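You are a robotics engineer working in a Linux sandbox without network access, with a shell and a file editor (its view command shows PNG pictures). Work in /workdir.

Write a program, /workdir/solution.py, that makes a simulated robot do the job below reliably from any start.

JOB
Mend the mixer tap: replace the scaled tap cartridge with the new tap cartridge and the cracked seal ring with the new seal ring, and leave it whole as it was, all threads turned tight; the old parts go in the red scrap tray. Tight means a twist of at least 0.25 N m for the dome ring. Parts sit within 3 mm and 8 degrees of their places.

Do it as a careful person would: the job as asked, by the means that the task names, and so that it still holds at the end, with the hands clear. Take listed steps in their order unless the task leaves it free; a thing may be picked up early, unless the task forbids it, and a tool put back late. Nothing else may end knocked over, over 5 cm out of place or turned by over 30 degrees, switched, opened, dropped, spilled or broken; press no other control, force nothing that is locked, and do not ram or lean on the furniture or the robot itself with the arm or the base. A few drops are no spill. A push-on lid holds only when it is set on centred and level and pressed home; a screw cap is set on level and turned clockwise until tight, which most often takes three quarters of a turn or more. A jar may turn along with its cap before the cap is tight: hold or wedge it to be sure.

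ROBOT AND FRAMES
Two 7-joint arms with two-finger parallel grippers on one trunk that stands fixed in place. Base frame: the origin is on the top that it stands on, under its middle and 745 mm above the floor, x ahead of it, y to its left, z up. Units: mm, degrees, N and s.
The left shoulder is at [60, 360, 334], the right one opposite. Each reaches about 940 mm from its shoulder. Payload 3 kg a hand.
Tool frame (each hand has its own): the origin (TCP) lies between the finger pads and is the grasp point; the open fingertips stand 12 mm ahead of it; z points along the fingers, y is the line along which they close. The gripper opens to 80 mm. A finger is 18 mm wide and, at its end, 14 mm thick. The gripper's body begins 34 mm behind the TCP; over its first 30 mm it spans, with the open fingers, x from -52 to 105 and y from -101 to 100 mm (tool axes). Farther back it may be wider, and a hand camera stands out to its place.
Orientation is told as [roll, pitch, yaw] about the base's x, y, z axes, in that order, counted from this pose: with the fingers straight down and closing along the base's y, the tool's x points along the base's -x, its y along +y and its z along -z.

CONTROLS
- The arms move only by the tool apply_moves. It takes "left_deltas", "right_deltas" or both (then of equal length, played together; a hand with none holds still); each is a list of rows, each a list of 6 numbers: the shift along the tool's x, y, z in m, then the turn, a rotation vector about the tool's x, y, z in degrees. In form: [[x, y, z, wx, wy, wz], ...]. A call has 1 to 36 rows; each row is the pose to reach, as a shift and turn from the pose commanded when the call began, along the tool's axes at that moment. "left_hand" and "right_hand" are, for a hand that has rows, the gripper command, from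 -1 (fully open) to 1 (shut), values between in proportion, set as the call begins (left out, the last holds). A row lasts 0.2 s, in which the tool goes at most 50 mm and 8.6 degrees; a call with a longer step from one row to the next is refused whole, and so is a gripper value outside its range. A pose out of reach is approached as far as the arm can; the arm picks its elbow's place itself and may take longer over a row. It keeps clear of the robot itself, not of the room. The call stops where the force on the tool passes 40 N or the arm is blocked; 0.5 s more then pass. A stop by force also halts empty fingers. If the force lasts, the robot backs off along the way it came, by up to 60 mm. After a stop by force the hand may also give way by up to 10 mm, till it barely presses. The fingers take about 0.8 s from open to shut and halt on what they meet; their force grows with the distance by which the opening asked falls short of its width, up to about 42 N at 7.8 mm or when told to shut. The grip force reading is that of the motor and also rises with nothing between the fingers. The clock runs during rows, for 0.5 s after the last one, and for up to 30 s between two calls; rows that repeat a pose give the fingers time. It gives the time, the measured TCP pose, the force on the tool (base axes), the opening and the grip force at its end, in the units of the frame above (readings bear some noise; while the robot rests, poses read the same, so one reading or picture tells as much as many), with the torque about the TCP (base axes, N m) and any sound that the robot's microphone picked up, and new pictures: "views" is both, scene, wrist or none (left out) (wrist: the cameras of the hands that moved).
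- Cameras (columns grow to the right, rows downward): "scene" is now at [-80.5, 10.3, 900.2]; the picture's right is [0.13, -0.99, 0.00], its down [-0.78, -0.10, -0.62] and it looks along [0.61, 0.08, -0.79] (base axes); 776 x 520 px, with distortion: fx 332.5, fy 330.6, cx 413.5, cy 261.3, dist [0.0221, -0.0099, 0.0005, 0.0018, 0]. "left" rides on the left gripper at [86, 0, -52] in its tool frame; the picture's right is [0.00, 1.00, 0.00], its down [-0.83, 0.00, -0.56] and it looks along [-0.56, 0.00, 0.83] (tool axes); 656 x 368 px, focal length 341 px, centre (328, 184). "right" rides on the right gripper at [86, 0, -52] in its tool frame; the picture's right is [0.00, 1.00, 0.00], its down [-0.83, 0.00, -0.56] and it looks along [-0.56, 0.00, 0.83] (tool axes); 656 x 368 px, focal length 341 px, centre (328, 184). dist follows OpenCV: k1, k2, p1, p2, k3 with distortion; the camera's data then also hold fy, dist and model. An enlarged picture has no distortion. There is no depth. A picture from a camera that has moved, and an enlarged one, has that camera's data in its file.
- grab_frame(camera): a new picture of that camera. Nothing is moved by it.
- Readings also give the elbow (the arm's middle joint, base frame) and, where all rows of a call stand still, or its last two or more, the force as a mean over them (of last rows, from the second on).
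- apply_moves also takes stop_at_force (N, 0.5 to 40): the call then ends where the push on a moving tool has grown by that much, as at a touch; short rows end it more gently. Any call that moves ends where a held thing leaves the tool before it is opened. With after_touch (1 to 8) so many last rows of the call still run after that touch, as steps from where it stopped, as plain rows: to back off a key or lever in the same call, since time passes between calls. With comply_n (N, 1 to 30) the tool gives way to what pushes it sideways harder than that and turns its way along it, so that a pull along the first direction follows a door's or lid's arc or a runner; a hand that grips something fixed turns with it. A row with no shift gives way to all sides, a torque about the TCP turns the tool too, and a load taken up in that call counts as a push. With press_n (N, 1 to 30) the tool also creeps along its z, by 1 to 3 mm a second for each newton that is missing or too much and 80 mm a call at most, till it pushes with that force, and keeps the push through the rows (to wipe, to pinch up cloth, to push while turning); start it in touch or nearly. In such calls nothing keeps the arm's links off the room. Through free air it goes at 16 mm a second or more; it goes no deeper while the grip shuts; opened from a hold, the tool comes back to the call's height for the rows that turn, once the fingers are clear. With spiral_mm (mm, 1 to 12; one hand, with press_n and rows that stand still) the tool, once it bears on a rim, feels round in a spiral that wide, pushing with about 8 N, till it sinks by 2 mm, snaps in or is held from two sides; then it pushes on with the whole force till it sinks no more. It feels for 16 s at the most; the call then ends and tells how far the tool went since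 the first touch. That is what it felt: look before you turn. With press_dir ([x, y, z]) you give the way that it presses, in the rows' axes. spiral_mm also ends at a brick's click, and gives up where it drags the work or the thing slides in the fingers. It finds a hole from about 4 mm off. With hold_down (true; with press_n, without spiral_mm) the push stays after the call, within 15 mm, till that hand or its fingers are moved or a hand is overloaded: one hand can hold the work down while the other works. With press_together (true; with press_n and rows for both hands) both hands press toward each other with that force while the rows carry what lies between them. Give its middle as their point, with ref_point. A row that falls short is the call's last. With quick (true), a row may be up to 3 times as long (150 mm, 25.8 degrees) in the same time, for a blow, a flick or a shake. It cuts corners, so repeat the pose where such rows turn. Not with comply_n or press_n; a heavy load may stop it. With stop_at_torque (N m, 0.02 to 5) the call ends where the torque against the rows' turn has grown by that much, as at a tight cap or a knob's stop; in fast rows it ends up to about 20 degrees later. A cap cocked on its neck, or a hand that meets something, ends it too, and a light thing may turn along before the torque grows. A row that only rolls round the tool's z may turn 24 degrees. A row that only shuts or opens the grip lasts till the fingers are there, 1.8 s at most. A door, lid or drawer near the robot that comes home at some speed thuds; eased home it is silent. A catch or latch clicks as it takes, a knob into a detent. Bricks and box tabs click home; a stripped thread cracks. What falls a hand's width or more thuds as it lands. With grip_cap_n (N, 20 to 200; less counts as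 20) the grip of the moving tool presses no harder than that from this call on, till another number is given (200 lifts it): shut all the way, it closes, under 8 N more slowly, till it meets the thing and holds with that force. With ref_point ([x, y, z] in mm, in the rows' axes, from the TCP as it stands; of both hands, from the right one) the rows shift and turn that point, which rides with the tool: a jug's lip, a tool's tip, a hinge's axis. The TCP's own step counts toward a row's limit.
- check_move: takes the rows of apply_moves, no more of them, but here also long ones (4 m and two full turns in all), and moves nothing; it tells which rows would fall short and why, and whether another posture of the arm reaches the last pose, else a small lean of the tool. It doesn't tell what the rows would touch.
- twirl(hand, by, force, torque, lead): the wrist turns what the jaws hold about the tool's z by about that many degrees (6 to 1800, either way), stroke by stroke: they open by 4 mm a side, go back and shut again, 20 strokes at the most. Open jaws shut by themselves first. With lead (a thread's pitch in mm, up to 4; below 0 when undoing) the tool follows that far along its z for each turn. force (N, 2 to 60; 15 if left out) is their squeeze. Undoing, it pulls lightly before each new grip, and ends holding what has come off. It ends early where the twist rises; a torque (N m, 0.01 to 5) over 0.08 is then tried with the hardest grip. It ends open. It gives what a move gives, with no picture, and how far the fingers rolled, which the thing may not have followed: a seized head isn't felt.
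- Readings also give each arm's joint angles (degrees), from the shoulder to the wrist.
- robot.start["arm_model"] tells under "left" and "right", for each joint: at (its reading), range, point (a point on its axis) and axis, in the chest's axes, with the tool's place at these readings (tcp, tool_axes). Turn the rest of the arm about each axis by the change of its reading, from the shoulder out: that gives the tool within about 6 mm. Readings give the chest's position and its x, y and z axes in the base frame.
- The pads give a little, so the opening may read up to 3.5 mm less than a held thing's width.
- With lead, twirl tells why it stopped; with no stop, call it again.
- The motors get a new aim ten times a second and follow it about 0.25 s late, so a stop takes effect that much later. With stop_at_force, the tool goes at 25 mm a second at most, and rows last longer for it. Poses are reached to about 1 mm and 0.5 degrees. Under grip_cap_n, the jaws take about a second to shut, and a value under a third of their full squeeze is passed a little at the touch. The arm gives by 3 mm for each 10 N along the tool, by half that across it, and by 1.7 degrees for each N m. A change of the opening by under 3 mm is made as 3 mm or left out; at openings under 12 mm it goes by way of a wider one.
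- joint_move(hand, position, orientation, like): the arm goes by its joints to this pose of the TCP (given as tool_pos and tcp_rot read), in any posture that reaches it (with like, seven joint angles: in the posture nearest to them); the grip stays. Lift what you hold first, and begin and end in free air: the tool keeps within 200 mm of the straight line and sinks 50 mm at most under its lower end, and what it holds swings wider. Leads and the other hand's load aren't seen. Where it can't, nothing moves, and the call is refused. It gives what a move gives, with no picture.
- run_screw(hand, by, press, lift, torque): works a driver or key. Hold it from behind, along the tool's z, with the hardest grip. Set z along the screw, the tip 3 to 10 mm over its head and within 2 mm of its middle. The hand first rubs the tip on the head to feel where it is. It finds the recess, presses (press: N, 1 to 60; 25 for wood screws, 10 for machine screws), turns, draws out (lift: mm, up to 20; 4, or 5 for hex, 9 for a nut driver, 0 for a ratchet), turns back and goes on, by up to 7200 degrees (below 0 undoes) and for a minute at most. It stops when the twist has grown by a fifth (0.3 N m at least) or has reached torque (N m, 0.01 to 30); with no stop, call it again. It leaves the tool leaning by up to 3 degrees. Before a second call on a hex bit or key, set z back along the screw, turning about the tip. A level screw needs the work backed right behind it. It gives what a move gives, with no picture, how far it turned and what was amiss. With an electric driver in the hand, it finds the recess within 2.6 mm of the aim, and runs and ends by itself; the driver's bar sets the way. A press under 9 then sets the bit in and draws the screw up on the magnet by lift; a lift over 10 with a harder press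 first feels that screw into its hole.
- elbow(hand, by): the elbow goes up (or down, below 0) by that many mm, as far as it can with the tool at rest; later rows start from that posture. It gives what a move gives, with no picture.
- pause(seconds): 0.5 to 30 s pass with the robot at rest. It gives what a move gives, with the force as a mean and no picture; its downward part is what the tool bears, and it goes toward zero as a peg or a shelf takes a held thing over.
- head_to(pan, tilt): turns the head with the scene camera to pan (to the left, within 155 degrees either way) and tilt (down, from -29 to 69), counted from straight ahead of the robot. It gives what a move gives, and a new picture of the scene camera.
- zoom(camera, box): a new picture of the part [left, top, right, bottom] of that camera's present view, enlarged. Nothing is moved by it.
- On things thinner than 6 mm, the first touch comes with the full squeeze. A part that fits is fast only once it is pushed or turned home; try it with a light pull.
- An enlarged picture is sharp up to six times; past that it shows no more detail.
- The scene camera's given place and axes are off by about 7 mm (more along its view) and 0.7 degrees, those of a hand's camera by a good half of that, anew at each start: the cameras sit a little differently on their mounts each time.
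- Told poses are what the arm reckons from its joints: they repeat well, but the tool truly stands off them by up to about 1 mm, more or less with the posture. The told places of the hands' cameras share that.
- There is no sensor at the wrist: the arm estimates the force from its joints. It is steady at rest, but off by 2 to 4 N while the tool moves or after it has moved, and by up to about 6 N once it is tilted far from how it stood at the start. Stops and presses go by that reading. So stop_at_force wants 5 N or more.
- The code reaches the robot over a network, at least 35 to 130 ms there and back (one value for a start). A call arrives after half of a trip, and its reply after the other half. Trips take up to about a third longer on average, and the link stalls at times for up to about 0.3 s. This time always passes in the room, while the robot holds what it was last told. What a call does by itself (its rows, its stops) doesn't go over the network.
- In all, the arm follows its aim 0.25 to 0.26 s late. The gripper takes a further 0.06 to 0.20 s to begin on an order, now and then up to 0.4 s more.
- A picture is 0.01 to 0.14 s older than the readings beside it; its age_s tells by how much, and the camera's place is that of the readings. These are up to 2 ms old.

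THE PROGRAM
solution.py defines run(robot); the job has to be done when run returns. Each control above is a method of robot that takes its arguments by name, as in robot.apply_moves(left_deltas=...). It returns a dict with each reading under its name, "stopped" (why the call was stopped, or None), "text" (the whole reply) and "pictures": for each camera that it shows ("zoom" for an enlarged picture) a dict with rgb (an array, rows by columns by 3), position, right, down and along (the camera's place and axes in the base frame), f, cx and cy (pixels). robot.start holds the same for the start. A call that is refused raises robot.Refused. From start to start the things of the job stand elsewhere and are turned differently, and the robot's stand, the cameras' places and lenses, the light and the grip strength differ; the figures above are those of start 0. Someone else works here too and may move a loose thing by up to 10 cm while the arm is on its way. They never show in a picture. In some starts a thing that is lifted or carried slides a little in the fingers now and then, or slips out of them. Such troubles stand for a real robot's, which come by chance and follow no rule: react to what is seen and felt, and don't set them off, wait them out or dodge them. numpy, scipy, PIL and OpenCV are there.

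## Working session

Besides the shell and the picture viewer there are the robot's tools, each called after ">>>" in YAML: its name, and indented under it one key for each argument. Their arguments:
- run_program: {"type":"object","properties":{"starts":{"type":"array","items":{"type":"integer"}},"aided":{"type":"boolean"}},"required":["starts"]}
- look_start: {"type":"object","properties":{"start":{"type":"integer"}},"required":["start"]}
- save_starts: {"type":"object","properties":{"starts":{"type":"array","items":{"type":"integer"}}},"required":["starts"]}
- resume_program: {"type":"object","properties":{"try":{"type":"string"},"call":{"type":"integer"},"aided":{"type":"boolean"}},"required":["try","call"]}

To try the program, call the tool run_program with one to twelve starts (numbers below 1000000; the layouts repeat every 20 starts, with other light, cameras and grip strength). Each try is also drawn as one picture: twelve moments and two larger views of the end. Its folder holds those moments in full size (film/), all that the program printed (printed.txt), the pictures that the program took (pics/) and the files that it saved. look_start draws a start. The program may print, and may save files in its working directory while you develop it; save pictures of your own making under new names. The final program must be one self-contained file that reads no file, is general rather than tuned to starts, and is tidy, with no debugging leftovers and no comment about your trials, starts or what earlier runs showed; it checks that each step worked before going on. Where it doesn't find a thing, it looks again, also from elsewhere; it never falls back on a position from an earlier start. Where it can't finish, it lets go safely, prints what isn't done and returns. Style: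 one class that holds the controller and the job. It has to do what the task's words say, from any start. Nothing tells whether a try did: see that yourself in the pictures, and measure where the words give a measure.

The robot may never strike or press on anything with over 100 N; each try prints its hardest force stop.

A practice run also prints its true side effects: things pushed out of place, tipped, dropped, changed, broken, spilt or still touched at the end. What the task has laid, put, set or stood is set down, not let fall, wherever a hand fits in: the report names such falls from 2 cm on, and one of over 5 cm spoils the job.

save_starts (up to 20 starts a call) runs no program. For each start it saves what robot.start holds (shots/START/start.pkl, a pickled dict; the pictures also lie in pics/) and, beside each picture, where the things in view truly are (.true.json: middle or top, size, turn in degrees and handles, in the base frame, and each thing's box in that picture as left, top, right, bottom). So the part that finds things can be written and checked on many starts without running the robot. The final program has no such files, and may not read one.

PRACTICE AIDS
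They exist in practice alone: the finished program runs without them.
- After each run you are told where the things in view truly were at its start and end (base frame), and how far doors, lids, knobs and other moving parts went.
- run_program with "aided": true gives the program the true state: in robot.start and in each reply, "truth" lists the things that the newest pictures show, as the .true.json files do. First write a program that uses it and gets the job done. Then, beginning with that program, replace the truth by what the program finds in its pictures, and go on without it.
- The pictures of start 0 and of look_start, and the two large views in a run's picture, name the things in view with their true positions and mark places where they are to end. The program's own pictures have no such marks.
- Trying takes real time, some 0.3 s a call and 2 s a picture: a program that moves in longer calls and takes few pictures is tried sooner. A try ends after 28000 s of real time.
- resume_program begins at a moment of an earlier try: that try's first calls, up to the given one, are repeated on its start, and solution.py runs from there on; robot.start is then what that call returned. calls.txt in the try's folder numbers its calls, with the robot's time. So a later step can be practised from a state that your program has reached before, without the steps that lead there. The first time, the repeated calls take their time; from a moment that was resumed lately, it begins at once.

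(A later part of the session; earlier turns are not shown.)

>>> run_program:
  starts: [1,7]
  aided: true

```text
start 1: the program ran to its end; ended at 30 s after 19 calls; force stops 0; side effects: none; picture: runs/026_start1/film.png
truly, at the start (base frame, mm): tap cartridge middle [568.0, 112.0, 46.0], turned -11.0 degrees; seal ring middle [612.0, 202.0, 23.0], turned 45.0 degrees; dome ring middle [502.0, 21.0, 98.0], turned 45.0 degrees; tap lever middle [525.0, -2.0, 131.0], turned 45.0 degrees; red scrap tray top [674.0, 90.0, 16.0], turned 45.0 degrees; tap body middle [521.0, 2.0, 54.0], turned 45.0 degrees; mixer tap board middle [513.0, 11.0, 11.0], turned 45.0 degrees; scrap tray middle [674.0, 90.0, 25.0], turned 45.0 degrees; mixer tap leaflet middle [263.0, 151.0, 133.0], turned 54.0 degrees
truly, at the end (base frame, mm): tap cartridge middle [568.0, 112.0, 46.0], turned -11.0 degrees; seal ring middle [612.0, 202.0, 23.0], turned 45.0 degrees; dome ring middle [502.0, 21.0, 98.0], turned 45.0 degrees; tap lever middle [525.0, -2.0, 131.0], turned 45.0 degrees; red scrap tray top [674.0, 90.0, 16.0], turned 45.0 degrees; tap body middle [521.0, 2.0, 54.0], turned 45.0 degrees; mixer tap board middle [513.0, 11.0, 11.0], turned 45.0 degrees; scrap tray middle [674.0, 90.0, 25.0], turned 45.0 degrees; mixer tap leaflet middle [263.0, 151.0, 133.0], turned 54.0 degrees; blue pyjama top middle [421.0, 582.0, 39.0], its own corners (two of the hem, then the upper outer ends) [[609.0, 566.0, 2.0], [404.0, 769.0, 2.0], [387.0, 647.0, 47.0], [481.0, 546.0, 47.0]], the middle of its top edge [491.0, 654.0, 47.0], 43% lying open
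~~~~~~~~~~^^^^^^^^^^^^^^^^^^^^^^^^^^^^^
  File "solution.py", line 650, in seeds
    yield frame(ray / ray[2] * (self.ground(middle) - BOARD_TOP)) @ pose
                                ~~~~~~~~~~~^^^^^^^^
  File "solution.py", line 640, in ground
    return max(shape.high[2] for thing in (self.table, self.board, self.tap, self.tray) if thing.pose is not None
               for shape in placed(thing.bulk[:2] if thing is self.board else thing.bulk[:1], thing.pose)
               if (shape.planes @ np.r_[point[:2], shape.high[2] - 1.5, 1]).max() < 0)
ValueError: max() iterable argument is empty

start 7: the program ran to its end; ended at 358 s after 179 calls; force stops 0; side effects: mixer seal is still touched; picture: runs/026_start7/film.png
truly, at the start (base frame, mm): tap cartridge middle [590.0, 318.0, 18.0], turned -42.0 degrees; seal ring middle [541.0, 202.0, 23.0], turned 45.0 degrees; dome ring middle [431.0, 21.0, 98.0], turned 45.0 degrees; tap lever middle [454.0, -2.0, 131.0], turned 45.0 degrees; red scrap tray top [593.0, 69.0, 16.0], turned -134.0 degrees; mixer tap leaflet middle [240.0, 217.0, 133.0], turned 53.0 degrees; tap body middle [450.0, 2.0, 54.0], turned 45.0 degrees; scrap tray middle [593.0, 69.0, 25.0], turned -134.0 degrees; mixer tap board middle [442.0, 11.0, 11.0], turned 45.0 degrees; blue pyjama top middle [350.0, 582.0, 39.0], its own corners (two of the hem, then the upper outer ends) [[538.0, 566.0, 2.0], [334.0, 769.0, 2.0], [316.0, 647.0, 47.0], [410.0, 546.0, 47.0]], the middle of its top edge [420.0, 654.0, 47.0], 43% lying open
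truly, at the end (base frame, mm): tap cartridge middle [590.0, 318.0, 18.0], turned -42.0 degrees; seal ring middle [561.0, -520.0, 391.0], turned -45.0 degrees; dome ring middle [470.0, 152.0, 24.0], turned 165.0 degrees; tap lever middle [327.0, -89.0, 28.0], turned -30.0 degrees; scaled tap cartridge middle [576.0, 49.0, 50.0], turned 46.0 degrees; cracked seal ring middle [577.0, 53.0, 63.0], turned 60.0 degrees; red scrap tray top [593.0, 69.0, 16.0], turned -134.0 degrees; blue pyjama top middle [350.0, 582.0, 39.0], its own corners (two of the hem, then the upper outer ends) [[538.0, 566.0, 2.0], [334.0, 769.0, 2.0], [316.0, 647.0, 47.0], [410.0, 546.0, 47.0]], the middle of its top edge [420.0, 654.0, 47.0], 43% lying open
Trouble in putting the old seal ring in the tray: there is no room for the hand at the old seal ring
Trouble: there is no room for the hand at the old seal ring
Trouble in putting the old seal ring in the tray: the old seal ring slipped out of the fingers
Trouble in putting the old seal ring in the tray: there is no room for the hand at the old seal ring
Trouble: there is no room for the hand at the old seal ring
Not done: putting the old seal ring in the tray; fitting the new cartridge; fitting the new seal ring; screwing the dome ring tight; pressing the lever home
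```

```bash
cd /workdir; cut -c1-250 runs/026_start7/dev.txt
```

```text
# survey
    1 t2.0 l n7 d[-103.0, 238.9, -50.6, 0.0, 0.0, -0.0]  -> [559.7, 520.8, 399.8] [-0.2, 0.0, 0.0] F [-1.3, 1.3, -0.1] T -0.08 w 80.0 g 0.0  
    2 picture
    3 t6.8 r n8 d[205.0, 185.2, 74.9, -0.0, -0.1, 43.5]  -> [429.9, 31.1, 300.1] [-0.1, -0.3, -43.7] F [-0.1, -0.4, 1.8] T 0.01 w 80.0 g 0.1  
    4 picture
    5 t10.0 r n13 d[-1.1, -0.3, 0.1, -0.3, 0.2, -90.2]  -> [430.8, 30.0, 299.2] [0.3, -0.2, 46.7] F [-0.4, -0.6, -0.2] T 0.14 w 80.0 g 0.0  
    6 picture
    7 t13.0 r n12 d[0.1, 0.4, -0.8, 0.1, 0.4, -89.8]  -> [430.6, 29.4, 300.6] [0.0, -0.1, 136.6] F [-0.1, -0.8, 0.1] T 0.13 w 80.0 g 0.0  
    8 picture
    9 t16.0 r n12 d[-0.6, -0.5, 0.6, -0.1, 0.1, -89.9]  -> [430.9, 30.2, 300.5] [-0.1, -0.1, -133.6] F [-1.4, -1.3, 0.0] T 0.3 w 80.0 g 0.2  
    10 picture
    11 t17.5 r n3 d[-6.6, 7.1, 100.5, -0.1, 0.1, 0.7]  -> [431.4, 20.7, 199.9] [0.2, 0.2, -134.3] F [-0.4, -0.7, 0.3] T 0.06 w 80.0 g 0.1  
    12 picture
    13 t20.6 r n12 d[-0.3, -0.0, -0.1, 0.0, -0.3, 90.0]  -> [431.3, 20.4, 199.7] [0.3, 0.2, 135.4] F [-2.2, -0.3, 0.8] T 0.04 w 80.0 g 0.1  
    14 picture
    15 t23.6 r n12 d[-0.2, -0.0, -0.3, 0.1, -0.4, 89.7]  -> [430.9, 20.2, 199.9] [0.1, -0.2, 45.7] F [-0.4, -0.2, 0.9] T 0.19 w 80.0 g 0.1  
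    16 picture
    17 t26.6 r n12 d[-0.4, 0.0, -0.1, 0.2, 0.1, 90.0]  -> [431.3, 20.7, 199.8] [-0.1, 0.0, -44.2] F [-2.0, -0.3, 0.4] T 0.06 w 80.0 g 0.0  
    18 picture
  calibrate [1.0s] p [431.1, 20.5, 0.0] yaw 45.2 tilt 0.0 | err [0.0, -0.3, -0.0] true yaw 45.0 tilt 0 like 0.63 mount [-4.3, -1.1, -2.7]
  spot [28.1s] leaflet: p [240.8, 214.6, 2.3] yaw 53.4 tilt 0.0 | err [0.8, -2.4, 2.3] true yaw 53.0 tilt 0 like [np.float64(0.63), np.float64(0.0), np.float64(0.82), np.float64(0.86), np.float64(0.78)]
  spot [7.8s] scrap tray: p [592.6, 68.8, 11.8] yaw 45.8 tilt 0.0 | err [-0.4, -0.2, -0.7] true yaw -134.0 tilt 0 like [np.float64(0.7), np.float64(0.74), np.float64(0.85), np.float64(0.78), np.float64(0.0)]
  spot [13.0s] new cartridge: p [566.0, 293.1, 16.4] yaw -42.9 tilt 90.6 | err [-0.5, -0.3, -0.7] true yaw -42.0 tilt 90 like [np.float64(0.65), np.float64(0.0), np.float64(0.65), np.float64(0.74), np.float64(0.0)]
  spot [2.6s] new seal ring: p [540.7, 201.4, 19.5] yaw 0.0 tilt 0.0 | err [-0.3, -0.6, -0.5] true yaw 45.0 tilt 0 like [np.float64(0.66), np.float64(0.56), np.float64(0.63), np.float64(0.62), np.float64(0.0)]
# take_off lever
    19 t60.1 r n14 d[-0.0, -0.3, -0.9, -0.1, -0.1, -104.9]  -> [430.8, 20.4, 200.9] [0.0, 0.0, 61.0] F [-0.9, -0.4, 0.2] T 0.14 w 80.0 g 0.0  
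    20 picture
    21 t63.1 r n12 d[-0.2, -0.2, 0.2, 0.0, 0.0, -89.7]  -> [430.7, 20.9, 200.9] [0.1, 0.0, 150.9] F [-1.2, -1.0, -0.1] T 0.06 w 80.0 g 0.0  
    22 picture
  refit_tap [0.1s] p [431.5, 20.6, 0.0] yaw 45.3 tilt 0.0 | err [0.4, -0.2, -0.0] true yaw 45.0 tilt 0 like 0.55
  spot [0.1s] lever: p [431.4, 20.6, 114.9] yaw 45.1 tilt 0.0 | err [0.5, -0.4, -0.1] true yaw 45.0 tilt 0 like [np.float64(0.69), np.float64(0.69)]
# pick_up lever
  choose [0.0s] [431.4, 20.6, 129.4, 135.1, 0.0, 0.0]
    23 t64.4 r n1 d[0.0, 0.0, 0.0, 0.0, 0.0, 0.0] {'right_hand': -0.4650000000000001} -> [430.7, 20.9, 200.9] [0.1, 0.0, 150.7] F [-1.2, -1.0, -0.1] T 0.06 w 59.0 g 0.1  
    24 t65.5 r n3 d[0.8, -0.2, 25.3, 0.1, -0.0, 15.6]  -> [432.2, 20.5, 174.8] [0.2, 0.0, 135.2] F [0.4, 0.8, 0.7] T 0.15 w 59.0 g 0.1  
    25 picture
    26 t68.0 r n9 d[-0.7, 0.2, 42.4, 0.2, 0.0, -0.3] {'stop_at_force': 12} -> [431.7, 21.0, 132.5] [-0.2, -0.1, 135.2] F [-0.4, 0.3, 1.5] T 0.16 w 59.0 g 0.0  
    27 t68.7 r n1 d[0.0, 0.3, 1.1, -0.2, 0.1, -0.3]  -> [431.6, 21.0, 131.4] [-0.2, -0.1, 135.2] F [-0.2, 0.0, 1.2] T 0.08 w 59.0 g 0.0  
    28 t69.5 r n1 d[0.1, 0.3, 0.0, -0.2, 0.1, -0.3]  -> [430.6, 20.0, 131.5] [0.1, 0.3, 135.7] F [0.3, 0.5, 0.0] T 0.11 w 59.0 g 0.0  
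    29 t70.2 r n1 d[0.1, -1.2, 0.1, 0.1, -0.3, 0.2]  -> [431.5, 21.0, 131.4] [-0.2, -0.1, 135.7] F [-0.5, -0.1, -0.4] T 0.1 w 59.0 g 0.0  
    30 t71.4 r n3 d[0.2, 0.2, 2.0, -0.2, 0.1, 0.2] {'stop_at_force': 12} -> [431.5, 20.9, 130.6] [0.2, -0.4, 135.2] F [-0.7, -0.2, -0.5] T 0.14 w 59.0 g 0.1  
    31 t73.0 r n1 d[0.0, 0.0, 0.0, 0.0, 0.0, 0.0] {'right_hand': 1.0} -> [431.4, 20.9, 129.3] [0.5, -0.2, 135.3] F [-3.5, -1.8, 1.3] T 0.08 w 44.1 g 37.9  
  take [0.1s] lever p [431.5, 20.7, 114.9] yaw 45.5 tilt 0.0 | err [0.7, -0.1, -0.1] true yaw 45.0 tilt 0 like 0.68
    32 t75.2 r n8 d[-0.0, 0.1, -14.0, -0.0, -0.0, -0.0]  -> [432.2, 20.8, 143.9] [0.1, -0.1, 135.3] F [-1.8, -0.5, -1.7] T 0.07 w 44.1 g 37.7 HEARD pop 
    33 t76.0 r n1 d[0.0, 0.0, 0.0, 0.0, 0.0, 0.0]  -> [432.0, 20.8, 143.8] [0.1, -0.1, 135.3] F [-1.3, -0.1, -2.5] T 0.06 w 44.1 g 37.8  
# put_down
  choose [17.0s] [343.7, -61.1, 26.4, 60.0, 0.5, -0.2]
    34 t97.7 r n17 d[-5.0, 120.2, 92.6, -0.1, -0.5, 75.3]  -> [344.0, -61.5, 51.4] [0.4, -0.1, 60.2] F [-1.5, 0.6, 0.8] T 0.21 w 44.1 g 37.7  
    35 t99.2 r n5 d[-0.1, 0.3, 22.0, -0.1, -0.1, 0.2] {'stop_at_force': 12} -> [343.3, -60.8, 29.3] [0.6, -0.4, 59.9] F [-1.0, -1.1, -1.3] T 0.1 w 44.1 g 37.5  
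    36 t100.8 r n5 d[0.1, -0.5, 4.4, 0.1, 0.2, -0.1] {'stop_at_force': 8} -> [343.3, -60.9, 26.6] [0.5, -0.3, 59.9] F [-1.9, -0.2, 3.0] T 0.07 w 44.1 g 38.4  
    37 t101.7 r n1 d[0.0, 0.0, 0.0, 0.0, 0.0, 0.0] {'right_hand': -0.4025000000000001} -> [343.5, -60.8, 25.4] [0.5, -0.3, 59.9] F [-0.6, 0.2, 0.9] T 0.1 w 56.1 g 0.0  
    38 t103.3 r n5 d[-0.9, 1.4, -164.6, -0.0, 0.0, -0.0]  -> [343.9, -60.7, 190.2] [0.5, 0.1, 59.9] F [0.1, 0.7, -2.1] T -0.02 w 56.1 g 0.1  
    39 t104.2 r n1 d[0.0, 0.0, 0.0, 0.0, 0.0, 0.0] {'right_hand': -1.0} -> [344.0, -60.7, 190.0] [0.5, 0.1, 59.9] F [0.0, 0.6, -2.0] T 0.0 w 80.0 g 0.1  
    40 t105.4 r n3 d[0.5, -0.2, 90.0, 0.5, -0.1, -1.7]  -> [343.4, -60.4, 99.8] [-0.1, -0.1, 61.7] F [-0.9, -1.2, 1.2] T 0.15 w 80.0 g 0.2  
    41 picture
    42 t108.7 r n13 d[0.6, -0.0, -10.2, -0.2, 0.0, -89.9]  -> [343.2, -60.9, 110.1] [0.0, -0.3, 151.7] F [0.1, 0.6, 0.0] T 0.16 w 80.0 g 0.1  
    43 picture
  spot [0.1s] lever: p [343.7, -61.1, 11.9] yaw -30.2 tilt 0.0 | err [0.3, -0.3, -0.1] true yaw -30.0 tilt 0 like [np.float64(0.68), np.float64(0.69)]
# take_off dome ring
    44 t110.5 r n5 d[38.8, -113.6, -55.2, 0.0, 0.3, 1.0]  -> [431.5, 20.0, 164.8] [0.2, 0.0, 150.6] F [-0.9, -0.3, -0.5] T 0.14 w 80.0 g 0.0  
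    45 picture
    46 t113.6 r n12 d[-0.3, -0.5, -0.3, 0.2, -0.2, 89.9]  -> [431.7, 21.0, 164.9] [0.0, 0.0, 60.3] F [-0.1, -0.5, -0.2] T 0.23 w 80.0 g 0.1  
    47 picture
  refit_tap [0.1s] p [431.4, 20.4, 0.0] yaw 45.4 tilt 0.0 | err [0.4, -0.3, 0.0] true yaw 45.0 tilt 0 like 0.52
  spot [0.1s] dome ring: p [431.6, 20.3, 86.5] yaw 45.1 tilt 0.0 | err [0.6, -0.7, 0.5] true yaw 45.0 tilt 0 like [np.float64(0.47), np.float64(0.46)]
# pick_up dome ring
  choose [0.1s] [431.6, 20.3, 101.0, -29.9, 0.0, 0.0]
    48 t114.8 r n1 d[0.0, 0.0, 0.0, 0.0, 0.0, 0.0] {'right_hand': -0.575} -> [431.9, 20.8, 165.0] [-0.3, -0.1, 60.5] F [-0.7, -0.4, -0.6] T 0.17 w 63.0 g 0.0  
    49 t118.1 r n13 d[0.6, 0.2, 24.4, -0.2, 0.3, 90.4]  -> [431.3, 20.0, 140.8] [-0.1, 0.2, -30.0] F [-0.4, 0.0, -0.2] T 0.12 w 63.0 g 0.0  
    50 picture
    51 t120.3 r n8 d[-0.5, 0.4, 36.8, -0.1, -0.2, -0.1] {'stop_at_force': 12} -> [431.5, 20.2, 104.5] [0.2, -0.1, -29.9] F [-0.4, -0.2, 0.3] T 0.17 w 63.0 g 0.0  
    52 t121.1 r n1 d[-0.3, 0.1, 1.5, 0.2, 0.1, -0.0]  -> [432.1, 20.5, 103.0] [0.2, -0.1, -29.9] F [-0.2, -0.9, 0.5] T 0.14 w 63.0 g 0.0  
    53 t121.8 r n1 d[0.1, -0.5, 0.0, 0.2, 0.1, -0.0]  -> [431.3, 20.4, 102.7] [-0.1, 0.3, -29.9] F [0.3, -0.6, 0.4] T 0.14 w 63.0 g 0.0  
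    54 t122.7 r n1 d[-0.5, -0.0, -0.3, -0.1, -0.3, -0.0]  -> [432.3, 19.7, 102.9] [-0.1, -0.2, -29.5] F [0.2, -0.3, 0.7] T 0.08 w 63.0 g 0.2  
    55 t123.9 r n3 d[0.7, 0.1, 1.9, -0.1, 0.2, 0.4] {'stop_at_force': 12} -> [431.1, 20.7, 101.5] [-0.1, -0.2, -30.0] F [0.2, -0.5, 1.3] T 0.19 w 63.0 g 0.0  
    56 t125.5 r n1 d[0.0, 0.0, 0.0, 0.0, 0.0, 0.0] {'right_hand': 1.0} -> [431.1, 20.7, 101.5] [-0.1, -0.2, -30.0] F [2.0, 4.0, 1.3] T 0.15 w 49.4 g 38.0  
  take [0.2s] dome ring p [431.8, 20.1, 86.5] yaw 45.1 tilt 0.0 | err [0.8, -0.9, 0.5] true yaw 45.0 tilt 0 like 0.45
    57 t128.5 r n12 d[0.0, 0.0, -1.0, 0.0, 0.0, -240.0]  -> [431.2, 20.6, 102.3] [-0.1, 0.2, -149.7] F [-1.3, 1.0, -0.9] T 0.08 w 49.4 g 37.7  
    58 t129.6 r n3 d[0.0, -0.0, -4.0, -0.0, 0.0, 0.0]  -> [431.1, 20.5, 102.3] [0.0, 0.2, -149.7] F [1.2, 1.1, -10.6] T 0.07 w 49.4 g 37.7  
    59 t130.4 r n1 d[0.0, 0.0, 4.0, 0.0, 0.0, -0.1]  -> [431.1, 20.5, 102.3] [0.0, 0.2, -150.0] F [-2.0, -2.0, 0.4] T 0.13 w 49.4 g 38.1  
    60 t131.3 r n1 d[0.0, 0.0, 0.0, 0.0, 0.0, 0.0] {'right_hand': -0.5349999999999999} -> [431.2, 20.6, 102.4] [0.0, 0.2, -150.1] F [-1.5, -2.1, 0.4] T 0.12 w 61.4 g 0.0  
    61 t134.3 r n12 d[0.0, 0.0, -0.0, 0.0, 0.0, 239.2]  -> [431.4, 20.1, 102.3] [0.4, 0.0, -29.6] F [-1.0, -0.2, 0.4] T 0.25 w 61.4 g 0.0  
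    62 t135.0 r n1 d[0.1, 0.3, 0.0, 0.4, 0.0, -0.3]  -> [431.6, 20.4, 102.1] [-0.4, 0.1, -28.8] F [-1.4, -0.7, 0.9] T 0.29 w 61.4 g 0.1  
    63 t135.8 r n1 d[0.2, -0.1, -0.2, -0.4, -0.1, 0.5]  -> [431.5, 20.5, 102.1] [-0.1, -0.3, -29.4] F [-0.2, -0.5, 1.3] T 0.25 w 61.4 g 0.0  
    64 t137.3 r n1 d[0.0, 0.0, 0.0, 0.0, 0.0, 0.0] {'right_hand': 1.0} -> [431.6, 20.6, 102.2] [-0.1, -0.3, -29.4] F [-0.3, -0.6, 1.6] T 0.23 w 49.0 g 38.0  
    65 t140.3 r n12 d[0.0, 0.0, -1.0, 0.0, 0.0, -240.0]  -> [430.8, 20.5, 103.3] [0.0, 0.0, -149.1] F [-3.0, -1.4, 0.4] T 0.05 w 49.0 g 38.2  
    66 t141.5 r n3 d[0.0, 0.0, -4.0, 0.0, 0.0, 0.0]  -> [430.8, 20.5, 103.3] [-0.1, 0.0, -149.2] F [0.6, 2.1, -10.7] T 0.14 w 49.0 g 38.1  
    67 t142.2 r n1 d[0.0, 0.0, 4.0, 0.0, 0.0, -0.1]  -> [430.8, 20.5, 103.3] [0.0, 0.0, -149.3] F [-2.1, -0.6, 0.0] T 0.07 w 49.0 g 38.2  
    68 t143.2 r n1 d[0.0, 0.0, 0.0, 0.0, 0.0, 0.0] {'right_hand': -0.5249999999999999} -> [430.8, 20.5, 103.4] [0.0, 0.0, -149.3] F [-1.8, -0.1, -0.1] T 0.09 w 60.9 g 0.1  
    69 t146.3 r n13 d[0.0, 0.0, -0.0, 0.0, 0.0, 240.0]  -> [431.7, 20.4, 103.7] [0.2, -0.2, -29.7] F [-1.3, 0.0, 0.1] T 0.18 w 60.9 g 0.1  
    70 t147.1 r n1 d[0.3, -0.1, 0.4, 0.2, 0.2, -0.4]  -> [430.9, 20.3, 103.2] [-0.1, 0.2, -28.9] F [-1.1, 0.6, 0.0] T 0.26 w 60.9 g 0.1  
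    71 t147.8 r n1 d[-0.4, 0.3, -0.1, -0.1, -0.2, 0.4]  -> [432.0, 20.2, 103.4] [0.2, -0.2, -29.4] F [-1.7, 0.8, 0.4] T 0.17 w 60.9 g 0.1  
    72 t148.6 r n1 d[0.6, -0.1, 0.1, 0.2, 0.2, -0.1]  -> [430.8, 20.2, 103.4] [-0.1, 0.2, -29.4] F [-0.8, 1.2, 0.5] T 0.24 w 60.9 g 0.1  
    73 t150.1 r n1 d[0.0, 0.0, 0.0, 0.0, 0.0, 0.0] {'right_hand': 1.0} -> [431.0, 20.6, 103.5] [-0.1, 0.0, -29.4] F [-1.3, 0.0, 1.2] T 0.28 w 49.4 g 38.7  
    74 t153.0 r n12 d[0.0, 0.0, -1.0, 0.0, 0.0, -240.0]  -> [431.3, 20.6, 104.5] [0.0, -0.2, -149.3] F [-0.1, -0.4, 0.4] T 0.14 w 49.4 g 38.3  
    75 t154.2 r n3 d[-0.0, 0.0, -4.0, 0.0, 0.0, 0.0]  -> [431.2, 20.6, 104.6] [0.0, -0.2, -149.2] F [1.9, 2.0, -7.5] T 0.12 w 49.4 g 38.0  
    76 t154.9 r n1 d[0.0, 0.0, 4.0, 0.0, 0.0, -0.1]  -> [431.2, 20.6, 104.5] [0.0, -0.2, -149.2] F [-0.2, -0.1, 0.5] T 0.12 w 49.4 g 38.0  
    77 t155.9 r n1 d[0.0, 0.0, 0.0, 0.0, 0.0, 0.0] {'right_hand': -0.5349999999999999} -> [431.3, 20.6, 104.5] [0.0, -0.2, -149.2] F [0.0, 0.1, 0.5] T 0.1 w 61.4 g 0.0  
    78 t159.0 r n13 d[0.0, 0.0, -0.0, 0.0, 0.0, 240.1]  -> [431.0, 21.4, 103.9] [-0.4, 0.0, -29.8] F [-0.4, 0.2, 0.6] T 0.15 w 61.4 g 0.1  
    79 t159.8 r n1 d[-0.9, -0.7, -0.6, -0.4, -0.0, -0.5]  -> [431.0, 20.2, 104.7] [0.0, 0.2, -29.0] F [-0.3, 0.6, -0.6] T 0.13 w 61.4 g 0.2  
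    80 t160.5 r n1 d[-0.3, 0.4, 0.2, -0.0, -0.2, 0.3]  -> [431.9, 20.5, 104.6] [0.3, -0.2, -29.0] F [-1.0, -0.1, 0.0] T 0.18 w 61.4 g 0.2  
    81 t161.3 r n1 d[0.4, -0.3, 0.1, 0.3, 0.2, 0.3]  -> [430.9, 20.3, 104.7] [0.0, 0.2, -29.5] F [-0.2, 0.3, 0.0] T 0.14 w 61.4 g 0.1  
    82 t162.8 r n1 d[0.0, 0.0, 0.0, 0.0, 0.0, 0.0] {'right_hand': 1.0} -> [431.1, 20.6, 104.8] [0.0, 0.2, -29.5] F [-0.3, 3.5, -0.2] T 0.14 w 49.3 g 38.2  
    83 t165.7 r n12 d[0.0, 0.0, -1.0, 0.0, 0.0, -240.0]  -> [430.7, 20.6, 105.7] [0.0, 0.0, -149.5] F [-0.4, 2.5, 0.1] T -0.01 w 49.2 g 37.3  
    84 t166.9 r n3 d[0.0, 0.0, -4.0, 0.0, 0.0, -0.0]  -> [430.7, 20.5, 105.8] [0.0, 0.0, -149.4] F [1.8, 4.8, -7.5] T -0.04 w 49.2 g 37.6  
    85 t167.6 r n1 d[0.0, 0.0, 4.0, 0.0, 0.0, -0.1]  -> [430.7, 20.5, 105.8] [0.1, 0.0, -149.4] F [-0.4, -0.2, 0.7] T 0.02 w 49.2 g 38.0  
    86 t168.6 r n1 d[0.0, 0.0, 0.0, 0.0, 0.0, 0.0] {'right_hand': -0.5325} -> [430.8, 20.3, 105.6] [0.1, 0.0, -149.4] F [-0.9, -0.4, -0.2] T 0.03 w 61.2 g 0.2  
    87 t171.5 r n12 d[0.0, 0.0, -0.0, 0.0, 0.0, 239.9]  -> [431.3, 19.9, 105.6] [0.0, 0.4, -29.6] F [0.0, 0.5, 0.3] T 0.02 w 61.2 g 0.0  
    88 t172.4 r n1 d[0.2, 0.5, -0.2, 0.0, -0.4, -0.3]  -> [431.4, 20.6, 105.6] [-0.2, -0.3, -29.1] F [-0.8, 0.9, 0.6] T 0.07 w 61.2 g 0.0  
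    89 t173.1 r n1 d[-0.1, -0.2, -0.2, -0.2, 0.3, 0.2]  -> [431.4, 20.4, 105.6] [0.3, -0.1, -29.3] F [-0.8, 0.4, 0.5] T 0.07 w 61.2 g 0.1  
    90 t173.9 r n1 d[-0.0, 0.0, -0.2, 0.3, 0.1, 0.0]  -> [431.5, 20.4, 105.5] [-0.4, 0.0, -29.3] F [-1.4, -0.2, 0.1] T 0.12 w 61.2 g 0.1  
    91 t175.6 r n1 d[0.0, 0.0, 0.0, 0.0, 0.0, 0.0] {'right_hand': 1.0} -> [431.4, 20.3, 105.5] [-0.4, 0.0, -29.3] F [-1.6, -0.3, 0.3] T 0.13 w 49.0 g 38.0  
    92 t178.5 r n12 d[0.0, 0.0, -1.0, 0.0, 0.0, -240.0]  -> [431.0, 20.3, 106.4] [0.1, -0.3, -148.7] F [-0.5, -0.1, -0.3] T 0.01 w 49.0 g 37.3  
    93 t179.7 r n3 d[-0.0, 0.0, -4.0, 0.0, -0.0, 0.0]  -> [431.4, 20.2, 111.0] [0.1, -0.3, -149.1] F [-0.6, -0.4, -1.9] T -0.04 w 49.0 g 37.8  
    94 t181.8 r n8 d[-0.1, 0.0, -14.0, 0.0, 0.0, 0.0]  -> [431.2, 19.8, 124.6] [0.2, -0.3, -149.1] F [-1.8, -0.2, -2.0] T 0.09 w 49.0 g 37.7  
    95 t182.6 r n1 d[0.0, 0.0, 0.0, 0.0, 0.0, 0.0]  -> [431.2, 19.9, 124.5] [0.1, -0.3, -149.1] F [-1.8, -0.2, -2.1] T 0.09 w 49.0 g 37.6  
# put_down
  choose [14.4s] [469.3, 151.5, 26.5, 210.0, 0.1, -0.3]
    96 t200.9 r n13 d[100.7, -93.5, 72.3, 0.0, -0.0, 0.9]  -> [469.8, 151.9, 51.7] [0.1, -0.2, -150.0] F [-1.5, -0.3, -0.8] T 0.05 w 49.0 g 38.3  
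    97 t202.4 r n5 d[-0.5, 0.1, 22.2, 0.0, -0.1, 0.0] {'stop_at_force': 12} -> [469.2, 151.0, 30.1] [0.1, -0.3, -150.3] F [-1.1, -1.0, 0.1] T 0.14 w 49.0 g 37.8  
    98 t204.6 r n6 d[0.4, -0.4, 5.1, -0.0, 0.0, -0.3] {'stop_at_force': 8} -> [469.6, 152.0, 27.7] [0.0, -0.1, -149.6] F [-1.0, -0.6, 0.5] T 0.22 w 49.0 g 38.3  STOP stopped in row 6 (right hand): the force on the tool changed by as much as was asked
    99 t205.5 r n1 d[0.0, 0.0, 0.0, 0.0, 0.0, 0.0] {'right_hand': -0.5249999999999999} -> [469.5, 152.0, 27.7] [0.0, -0.1, -149.6] F [-0.8, -0.1, 0.1] T 0.22 w 60.9 g 0.0  
    100 t208.1 r n10 d[0.0, 0.1, -72.3, 0.0, 0.1, 54.1]  -> [470.0, 152.6, 100.3] [0.3, -0.2, 156.2] F [-0.3, 0.3, -0.3] T 0.13 w 60.9 g 0.1  
    101 picture
    102 t211.2 r n12 d[-0.1, 0.7, 0.3, 0.4, -0.1, 89.9]  -> [469.4, 151.1, 99.7] [0.0, 0.0, 65.9] F [-0.9, 0.2, -0.2] T 0.13 w 60.9 g 0.0  
    103 picture
  spot [1.4s] dome ring: p [469.9, 152.0, 12.0] yaw -0.0 tilt 0.0 | err [-0.1, -0.0, -0.0] true yaw 165.0 tilt 0 like [np.float64(0.45), np.float64(0.46)]
# scrap old cartridge
    104 t214.4 r n6 d[24.8, -146.1, -70.3, 0.0, 0.0, 12.1]  -> [593.0, 69.5, 169.5] [0.3, 0.0, 54.1] F [-1.1, -0.6, -0.1] T 0.11 w 60.9 g 0.1  
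    105 picture
    106 t217.4 r n12 d[0.8, -0.1, -0.5, 0.2, 0.2, -89.7]  -> [592.7, 69.5, 170.6] [0.0, 0.3, 144.0] F [-1.7, 0.2, 1.2] T 0.06 w 60.9 g 0.2  
    107 picture
  spot [0.1s] scrap tray: p [592.6, 68.2, 12.0] yaw 45.9 tilt 0.0 | err [-0.4, -0.8, -0.5] true yaw -134.0 tilt 0 like [np.float64(0.85), np.float64(0.84)]
    108 t219.5 r n5 d[-101.5, 134.5, -16.5, 0.0, -0.3, -6.7]  -> [431.4, 19.9, 186.1] [0.0, 0.2, 150.6] F [-0.3, 0.6, -0.2] T 0.11 w 60.9 g 0.0  
    109 picture
    110 t222.5 r n12 d[-0.2, -0.4, -0.5, -0.2, -0.2, 89.9]  -> [431.6, 20.6, 186.8] [-0.1, 0.0, 60.5] F [-1.3, -0.2, 0.7] T 0.16 w 60.9 g 0.0  
    111 picture
  refit_tap [0.1s] p [431.2, 20.1, 0.0] yaw 45.4 tilt 0.0 | err [0.3, -0.7, 0.0] true yaw 45.0 tilt 0 like 0.58
  spot [0.1s] old cartridge: p [431.5, 20.3, 63.4] yaw 43.9 tilt 0.0 | err [0.5, -0.8, -0.6] true yaw 45.0 tilt 0 like [np.float64(0.58), np.float64(0.62)]
# pick_up old cartridge
  choose [0.0s] [431.5, 20.3, 126.9, 133.9, 0.0, 0.0]
    112 t223.9 r n1 d[0.0, 0.0, 0.0, 0.0, 0.0, 0.0] {'right_hand': 0.44999999999999996} -> [431.8, 20.5, 186.9] [-0.1, 0.0, 60.6] F [-1.3, -0.2, 0.7] T 0.17 w 21.9 g 0.0  
    113 t226.5 r n10 d[0.4, 0.2, 25.9, -0.1, -0.1, -73.3]  -> [431.3, 20.9, 160.8] [0.1, -0.2, 134.1] F [-1.3, -0.9, 1.2] T 0.17 w 21.9 g 0.1  
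    114 picture
    115 t228.5 r n7 d[0.6, 0.1, 30.9, 0.1, 0.2, 0.2] {'stop_at_force': 12} -> [431.2, 20.2, 130.1] [0.2, -0.2, 133.9] F [-0.3, 0.2, 3.0] T 0.26 w 21.9 g 0.0  
    116 t229.3 r n1 d[0.1, -0.4, 1.2, 0.2, 0.2, 0.0]  -> [431.1, 20.3, 128.7] [-0.2, 0.1, 133.9] F [-0.1, -0.2, 1.3] T 0.25 w 21.9 g 0.0  
    117 t230.1 r n1 d[0.2, -0.4, -0.2, -0.2, -0.1, 0.0]  -> [432.1, 20.0, 128.7] [-0.2, 0.1, 133.9] F [-0.5, -0.6, 0.9] T 0.24 w 21.9 g 0.0  
    118 t230.8 r n1 d[-0.7, 0.1, -0.2, -0.2, -0.1, 0.0]  -> [431.3, 20.9, 128.3] [0.1, -0.2, 133.4] F [0.1, -0.9, 0.5] T 0.19 w 21.9 g 0.0  
    119 t231.8 r n2 d[0.5, 0.2, 1.4, 0.1, 0.2, -0.5] {'stop_at_force': 12} -> [431.5, 20.7, 127.5] [0.0, -0.1, 134.0] F [-0.3, -1.0, 0.8] T 0.3 w 21.9 g 0.0  
    120 t232.7 r n1 d[0.0, 0.0, 0.0, 0.0, 0.0, 0.0] {'right_hand': 1.0} -> [431.5, 20.7, 127.4] [0.0, -0.1, 134.0] F [-0.3, -1.0, 0.9] T 0.3 w 8.4 g 37.9  
  take [0.1s] old cartridge p [431.5, 20.4, 63.4] yaw 43.9 tilt 0.0 | err [0.6, -0.7, -0.6] true yaw 45.0 tilt 0 like 0.57
    121 t234.9 r n8 d[-0.0, -0.0, -14.0, 0.0, -0.0, 0.0]  -> [431.3, 20.2, 142.2] [0.0, -0.1, 134.0] F [-0.3, 0.3, -1.9] T 0.09 w 8.4 g 38.4  
    122 t235.6 r n1 d[0.0, 0.0, 0.0, 0.0, 0.0, 0.0]  -> [431.4, 20.2, 142.0] [0.0, -0.1, 134.0] F [-0.3, 0.3, -1.9] T 0.09 w 8.4 g 37.9  
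# put_down
  choose [0.0s] [574.4, 49.7, 80.0, 135.9, -0.0, -0.1]
    123 t238.7 r n12 d[78.1, -123.4, 36.9, -0.0, -0.0, -1.9]  -> [574.5, 50.0, 105.2] [-0.2, 0.2, 135.9] F [-0.5, 0.7, -0.2] T 0.14 w 8.4 g 37.9  
    124 t240.2 r n5 d[0.0, 0.4, 22.2, -0.2, -0.3, 0.0] {'stop_at_force': 12} -> [574.4, 49.8, 82.5] [0.3, -0.2, 135.8] F [-0.4, -0.2, -0.6] T 0.04 w 8.4 g 38.4  
    125 t241.8 r n5 d[0.0, 0.0, 4.0, 0.3, 0.1, -0.1] {'stop_at_force': 8} -> [574.6, 49.8, 79.5] [0.2, -0.1, 135.8] F [0.1, -0.1, 1.2] T 0.12 w 8.4 g 37.8  
    126 t242.8 r n1 d[0.0, 0.0, 0.0, 0.0, 0.0, 0.0] {'right_hand': 0.49} -> [574.1, 49.4, 79.0] [-0.1, 0.2, 135.8] F [-0.5, 0.0, 0.4] T 0.08 w 20.4 g 0.1  
    127 t243.9 r n3 d[0.4, -0.2, -111.0, 0.0, 0.0, -0.0]  -> [574.3, 49.5, 190.6] [-0.1, 0.0, 135.9] F [0.0, -0.1, -0.5] T 0.04 w 20.4 g 0.1  
    128 t245.3 r n1 d[0.0, 0.0, 0.0, 0.0, 0.0, 0.0] {'right_hand': -1.0} -> [574.7, 49.4, 189.3] [0.0, 0.0, 135.9] F [0.0, -0.3, -0.4] T 0.01 w 80.0 g 0.0  
    129 t246.2 r n2 d[-0.1, 0.0, 51.2, 0.0, 0.0, -7.6]  -> [575.1, 49.4, 138.7] [0.1, 0.0, 143.5] F [-0.9, 0.8, 0.1] T 0.13 w 80.0 g 0.1  
    130 picture
    131 t249.3 r n12 d[-0.4, 0.2, 0.6, 0.1, -0.1, 90.0]  -> [573.9, 49.1, 138.1] [0.0, -0.2, 53.6] F [-0.1, -0.2, 0.2] T 0.19 w 80.0 g 0.0  
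    132 picture
  spot [0.1s] old cartridge: p [574.7, 49.8, 15.6] yaw 46.2 tilt 0.0 | err [-0.2, -0.3, -0.4] true yaw 46.0 tilt 0 like [np.float64(0.63), np.float64(0.6)]
# scrap old seal ring
    133 t250.6 r n2 d[-26.6, -3.7, -31.8, -0.0, 0.2, -0.2]  -> [592.8, 68.5, 169.3] [0.0, -0.1, 53.8] F [-1.1, -0.9, -0.3] T 0.14 w 80.0 g 0.1  
    134 picture
    135 t253.7 r n12 d[0.3, -0.0, -0.7, -0.1, 0.1, -90.0]  -> [592.4, 68.2, 170.5] [0.1, 0.2, 143.9] F [-1.3, 0.1, -0.1] T 0.05 w 80.0 g 0.0  
    136 picture
  spot [0.1s] scrap tray: p [592.6, 68.3, 12.2] yaw 45.9 tilt 0.0 | err [-0.4, -0.7, -0.3] true yaw -134.0 tilt 0 like [np.float64(0.84), np.float64(0.84)]
    137 t254.8 r n2 d[-3.6, 25.5, 61.6, 0.1, -0.2, 0.4]  -> [574.4, 50.6, 109.1] [0.2, -0.2, 143.5] F [-1.7, 0.5, 0.0] T 0.06 w 80.0 g 0.1  
    138 picture
    139 t257.8 r n12 d[0.8, 0.8, 0.2, 0.3, 0.0, 90.0]  -> [575.4, 48.9, 108.9] [0.1, -0.5, 53.2] F [-1.0, 0.0, 0.6] T 0.13 w 80.0 g 0.0  
    140 picture
  spot [0.1s] old seal ring: p [575.1, 49.5, 46.2] yaw 45.7 tilt 0.0 | err [0.1, -0.5, -1.8] true yaw 46.0 tilt 0 like [np.float64(0.55), np.float64(0.45)]
# pick_up old seal ring
  choose [0.1s] [575.1, 49.5, 52.7, 105.7, 0.0, 0.0]
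    141 t259.2 r n1 d[0.0, 0.0, 0.0, 0.0, 0.0, 0.0] {'right_hand': -0.2749999999999999} -> [575.3, 49.0, 108.9] [0.1, -0.5, 53.3] F [-1.0, 0.0, 0.5] T 0.14 w 51.0 g 0.1  
    142 t261.4 r n8 d[0.0, 0.4, 26.5, -0.1, 0.5, -52.4]  -> [574.7, 49.3, 82.7] [0.2, 0.2, 106.1] F [-1.0, -0.9, 0.8] T 0.09 w 51.0 g 0.0  
    143 picture
    144 t263.2 r n6 d[-0.3, -0.4, 27.0, 0.2, -0.2, 0.4] {'stop_at_force': 12} -> [574.6, 48.9, 55.4] [0.2, 0.3, 105.5] F [-1.4, 0.2, 0.1] T 0.14 w 51.0 g 0.0  
    145 t264.0 r n1 d[-0.6, -0.5, 0.7, 0.2, -0.3, -0.2]  -> [575.5, 50.2, 54.4] [0.1, -0.2, 105.5] F [-1.6, 0.3, 0.2] T 0.08 w 51.0 g 0.1  
    146 t264.7 r n1 d[0.4, 0.7, -0.3, 0.1, 0.2, -0.2]  -> [574.1, 49.6, 54.4] [-0.3, -0.2, 106.0] F [-0.7, 0.4, 0.8] T 0.08 w 51.0 g 0.0  
    147 t265.5 r n1 d[0.2, -0.8, -0.3, -0.3, 0.2, 0.3]  -> [575.3, 49.4, 55.4] [-0.1, 0.3, 105.5] F [-0.6, -0.2, 0.5] T 0.16 w 51.0 g 0.1  
    148 t266.6 r n3 d[-0.3, 0.3, 2.7, -0.1, -0.3, -0.2] {'stop_at_force': 12} -> [574.8, 50.0, 52.6] [0.3, -0.2, 105.5] F [-0.1, -0.1, 2.2] T 0.07 w 51.0 g 0.0  
    149 t267.6 r n1 d[0.0, 0.0, 0.0, 0.0, 0.0, 0.0] {'right_hand': 0.11499999999999999} -> [574.8, 49.6, 52.6] [0.3, -0.2, 105.5] F [-0.2, -0.5, 2.4] T 0.11 w 36.6 g 6.1  
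  take [0.2s] old seal ring p [574.9, 49.6, 46.2] yaw 45.7 tilt 0.0 | err [-0.1, -1.4, -1.8] true yaw 46.0 tilt 0 like 0.50
    150 t269.6 r n7 d[-0.0, 0.1, -14.0, -0.0, -0.0, -0.0]  -> [575.1, 49.7, 66.2] [0.3, -0.2, 105.5] F [-0.5, 1.4, -0.3] T 0.0 w 36.6 g 5.7  
    151 t270.3 r n1 d[0.0, 0.0, 0.0, 0.0, 0.0, 0.0]  -> [575.0, 49.7, 66.1] [0.3, -0.2, 105.5] F [-0.5, 1.4, -0.4] T 0.0 w 36.6 g 6.4  
# put_down
  !! choose: there is no room for the hand at the old seal ring
  !! put_down: there is no room for the hand at the old seal ring
  !! scrap: there is no room for the hand at the old seal ring
# recover
# put_down
  !! choose: there is no room for the hand at the old seal ring
  !! put_down: there is no room for the hand at the old seal ring
# scrap old seal ring
    152 t295.3 r n8 d[-13.6, -21.4, -104.0, 0.2, 0.3, -38.3]  -> [577.5, 52.1, 118.0] [0.2, -0.3, 110.5] F [-0.5, 1.2, 0.2] T 0.11 w 35.3 g 0.7  STOP stopped in row 3 (right hand): the held thing left the tool; the commanded pose is now the measured 
  !! scrap: the old seal ring slipped out of the fingers
# recover
    153 t296.2 r n1 d[0.0, 0.0, 0.0, 0.0, 0.0, 0.0] {'right_hand': -0.21500000000000008} -> [577.4, 52.1, 117.7] [0.2, -0.3, 110.5] F [-0.8, 1.1, 0.4] T 0.2 w 48.2 g 0.0  
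    154 t298.4 r n8 d[-0.4, 0.3, -72.3, -0.0, 0.0, -0.0]  -> [577.5, 51.8, 190.3] [0.2, -0.3, 110.5] F [0.2, -0.8, -0.4] T 0.04 w 48.2 g 0.0  
# scrap old seal ring
    155 t299.1 r n1 d[0.0, -0.0, 0.0, -0.0, -0.0, 0.0]  -> [577.6, 51.8, 190.2] [0.2, -0.3, 110.5] F [0.3, -0.8, -0.3] T 0.04 w 48.2 g 0.0  
    156 t300.3 r n1 d[0.0, 0.0, 0.0, 0.0, 0.0, 0.0] {'right_hand': -1.0} -> [577.6, 51.8, 190.1] [0.2, -0.3, 110.5] F [0.2, -0.7, -0.3] T 0.04 w 80.0 g 0.1  
    157 t301.9 r n5 d[-10.1, -20.0, 20.1, 0.1, 0.3, -33.3]  -> [592.7, 68.9, 170.2] [0.2, 0.0, 143.9] F [-2.4, -0.8, 0.4] T 0.03 w 80.0 g 0.0  
    158 picture
    159 t305.1 r n13 d[0.3, 0.5, 0.2, 0.2, -0.2, 90.1]  -> [592.5, 68.4, 169.8] [0.0, -0.2, 53.6] F [0.4, -0.5, 0.6] T 0.06 w 80.0 g 0.0  
    160 picture
  spot [0.1s] scrap tray: p [592.6, 68.4, 12.0] yaw 45.9 tilt 0.0 | err [-0.4, -0.6, -0.5] true yaw -134.0 tilt 0 like [np.float64(0.81), np.float64(0.84)]
    161 t306.0 r n1 d[22.0, 2.4, -3.1, 0.0, 0.2, 0.1]  -> [577.5, 51.8, 173.1] [-0.1, -0.3, 53.8] F [-0.8, 1.0, 0.7] T 0.12 w 80.0 g 0.1  
    162 picture
    163 t309.0 r n12 d[-0.2, 0.2, 0.3, -0.3, 0.2, -89.7]  -> [577.5, 52.5, 172.7] [0.2, 0.2, 143.4] F [-0.1, -0.3, -0.4] T 0.06 w 80.0 g 0.0  
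    164 picture
  spot [0.8s] old seal ring: p [540.7, 200.6, 19.1] yaw -0.1 tilt 0.0 | err [-36.3, 147.6, -40.9] true yaw 60.0 tilt 38 like [np.float64(0.55), np.float64(0.66)]
    165 t311.5 r n5 d[-118.1, -97.2, 71.9, 0.2, -0.2, -11.0]  -> [541.1, 200.2, 100.2] [0.4, -0.4, 154.5] F [-1.2, 0.2, 1.7] T 0.09 w 80.0 g 0.0  
    166 picture
    167 t314.8 r n13 d[-0.5, -0.2, 0.2, 0.6, -0.0, 90.1]  -> [540.6, 200.7, 100.0] [0.1, -0.5, 63.8] F [-1.1, -0.7, -0.7] T 0.14 w 80.0 g 0.0  
    168 picture
  spot [0.1s] old seal ring: p [541.0, 200.5, 20.3] yaw -0.1 tilt 0.0 | err [-36.0, 147.5, -39.7] true yaw 60.0 tilt 38 like [np.float64(0.59), np.float64(0.58)]
# pick_up old seal ring
  choose [0.1s] [541.0, 200.5, 26.8, 89.9, 0.0, 0.0]
    169 t316.1 r n1 d[0.0, 0.0, 0.0, 0.0, 0.0, 0.0] {'right_hand': -0.2749999999999999} -> [540.4, 201.0, 99.9] [-0.2, -0.1, 64.0] F [-1.8, -0.8, -0.2] T 0.07 w 51.0 g 0.0  
    170 t318.1 r n7 d[0.3, -0.6, 43.3, -0.2, 0.1, -25.9]  -> [540.6, 200.3, 57.4] [-0.2, -0.1, 90.2] F [-0.4, -1.3, 0.9] T 0.0 w 51.0 g 0.1  
    171 picture
    172 t320.0 r n6 d[0.0, -0.3, 27.6, -0.2, 0.1, 0.3] {'stop_at_force': 12} -> [540.7, 200.7, 29.0] [0.3, -0.1, 89.7] F [-1.0, -1.7, 1.7] T 0.16 w 51.0 g 0.1  
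    173 t320.8 r n1 d[0.4, -0.3, 0.2, 0.3, 0.1, -0.2]  -> [541.1, 200.4, 28.8] [-0.2, -0.1, 89.7] F [0.1, -0.8, 1.3] T 0.16 w 51.0 g 0.1  
    174 t321.7 r n2 d[0.1, 0.1, 2.0, -0.2, 0.1, -0.2] {'stop_at_force': 12} -> [541.1, 199.8, 27.3] [0.1, -0.1, 90.1] F [0.0, -0.1, 0.9] T 0.1 w 51.0 g 0.1  
    175 t322.7 r n1 d[0.0, 0.0, 0.0, 0.0, 0.0, 0.0] {'right_hand': 0.11499999999999999} -> [540.9, 199.8, 27.3] [0.1, -0.1, 90.1] F [0.1, -0.2, 0.7] T 0.07 w 35.4 g 1.6  
  take [0.2s] old seal ring p [541.0, 200.3, 20.3] yaw -0.1 tilt 0.0 | err [-36.0, 147.3, -39.7] true yaw 60.0 tilt 38 like 0.48
    176 t324.6 r n7 d[-0.0, 0.0, -14.0, -0.0, 0.0, -0.0]  -> [541.0, 200.3, 41.2] [0.1, -0.1, 90.1] F [-1.5, -0.4, -0.6] T 0.23 w 35.3 g 1.0  
    177 t325.4 r n1 d[0.0, 0.0, 0.0, 0.0, 0.0, 0.0]  -> [541.0, 200.3, 41.0] [0.1, -0.1, 90.1] F [-1.5, -0.5, -0.7] T 0.24 w 35.4 g 1.7  
# put_down
  !! choose: there is no room for the hand at the old seal ring
  !! put_down: there is no room for the hand at the old seal ring
  !! scrap: there is no room for the hand at the old seal ring
# recover
# put_down
  !! choose: there is no room for the hand at the old seal ring
  !! put_down: there is no room for the hand at the old seal ring
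    178 t355.2 r n22 d[427.3, -10.1, -237.9, 0.1, -0.0, 53.5]  -> [551.3, -227.2, 278.7] [0.0, -0.2, 36.6] F [-0.6, 2.2, 0.2] T 0.1 w 35.2 g 0.7  
    179 t358.4 r n13 d[168.2, -239.4, -122.2, 0.1, 0.0, 36.6]  -> [559.6, -519.7, 402.1] [0.2, 0.1, 0.1] F [-1.2, 0.5, -0.3] T 0.13 w 35.2 g 0.2  
```

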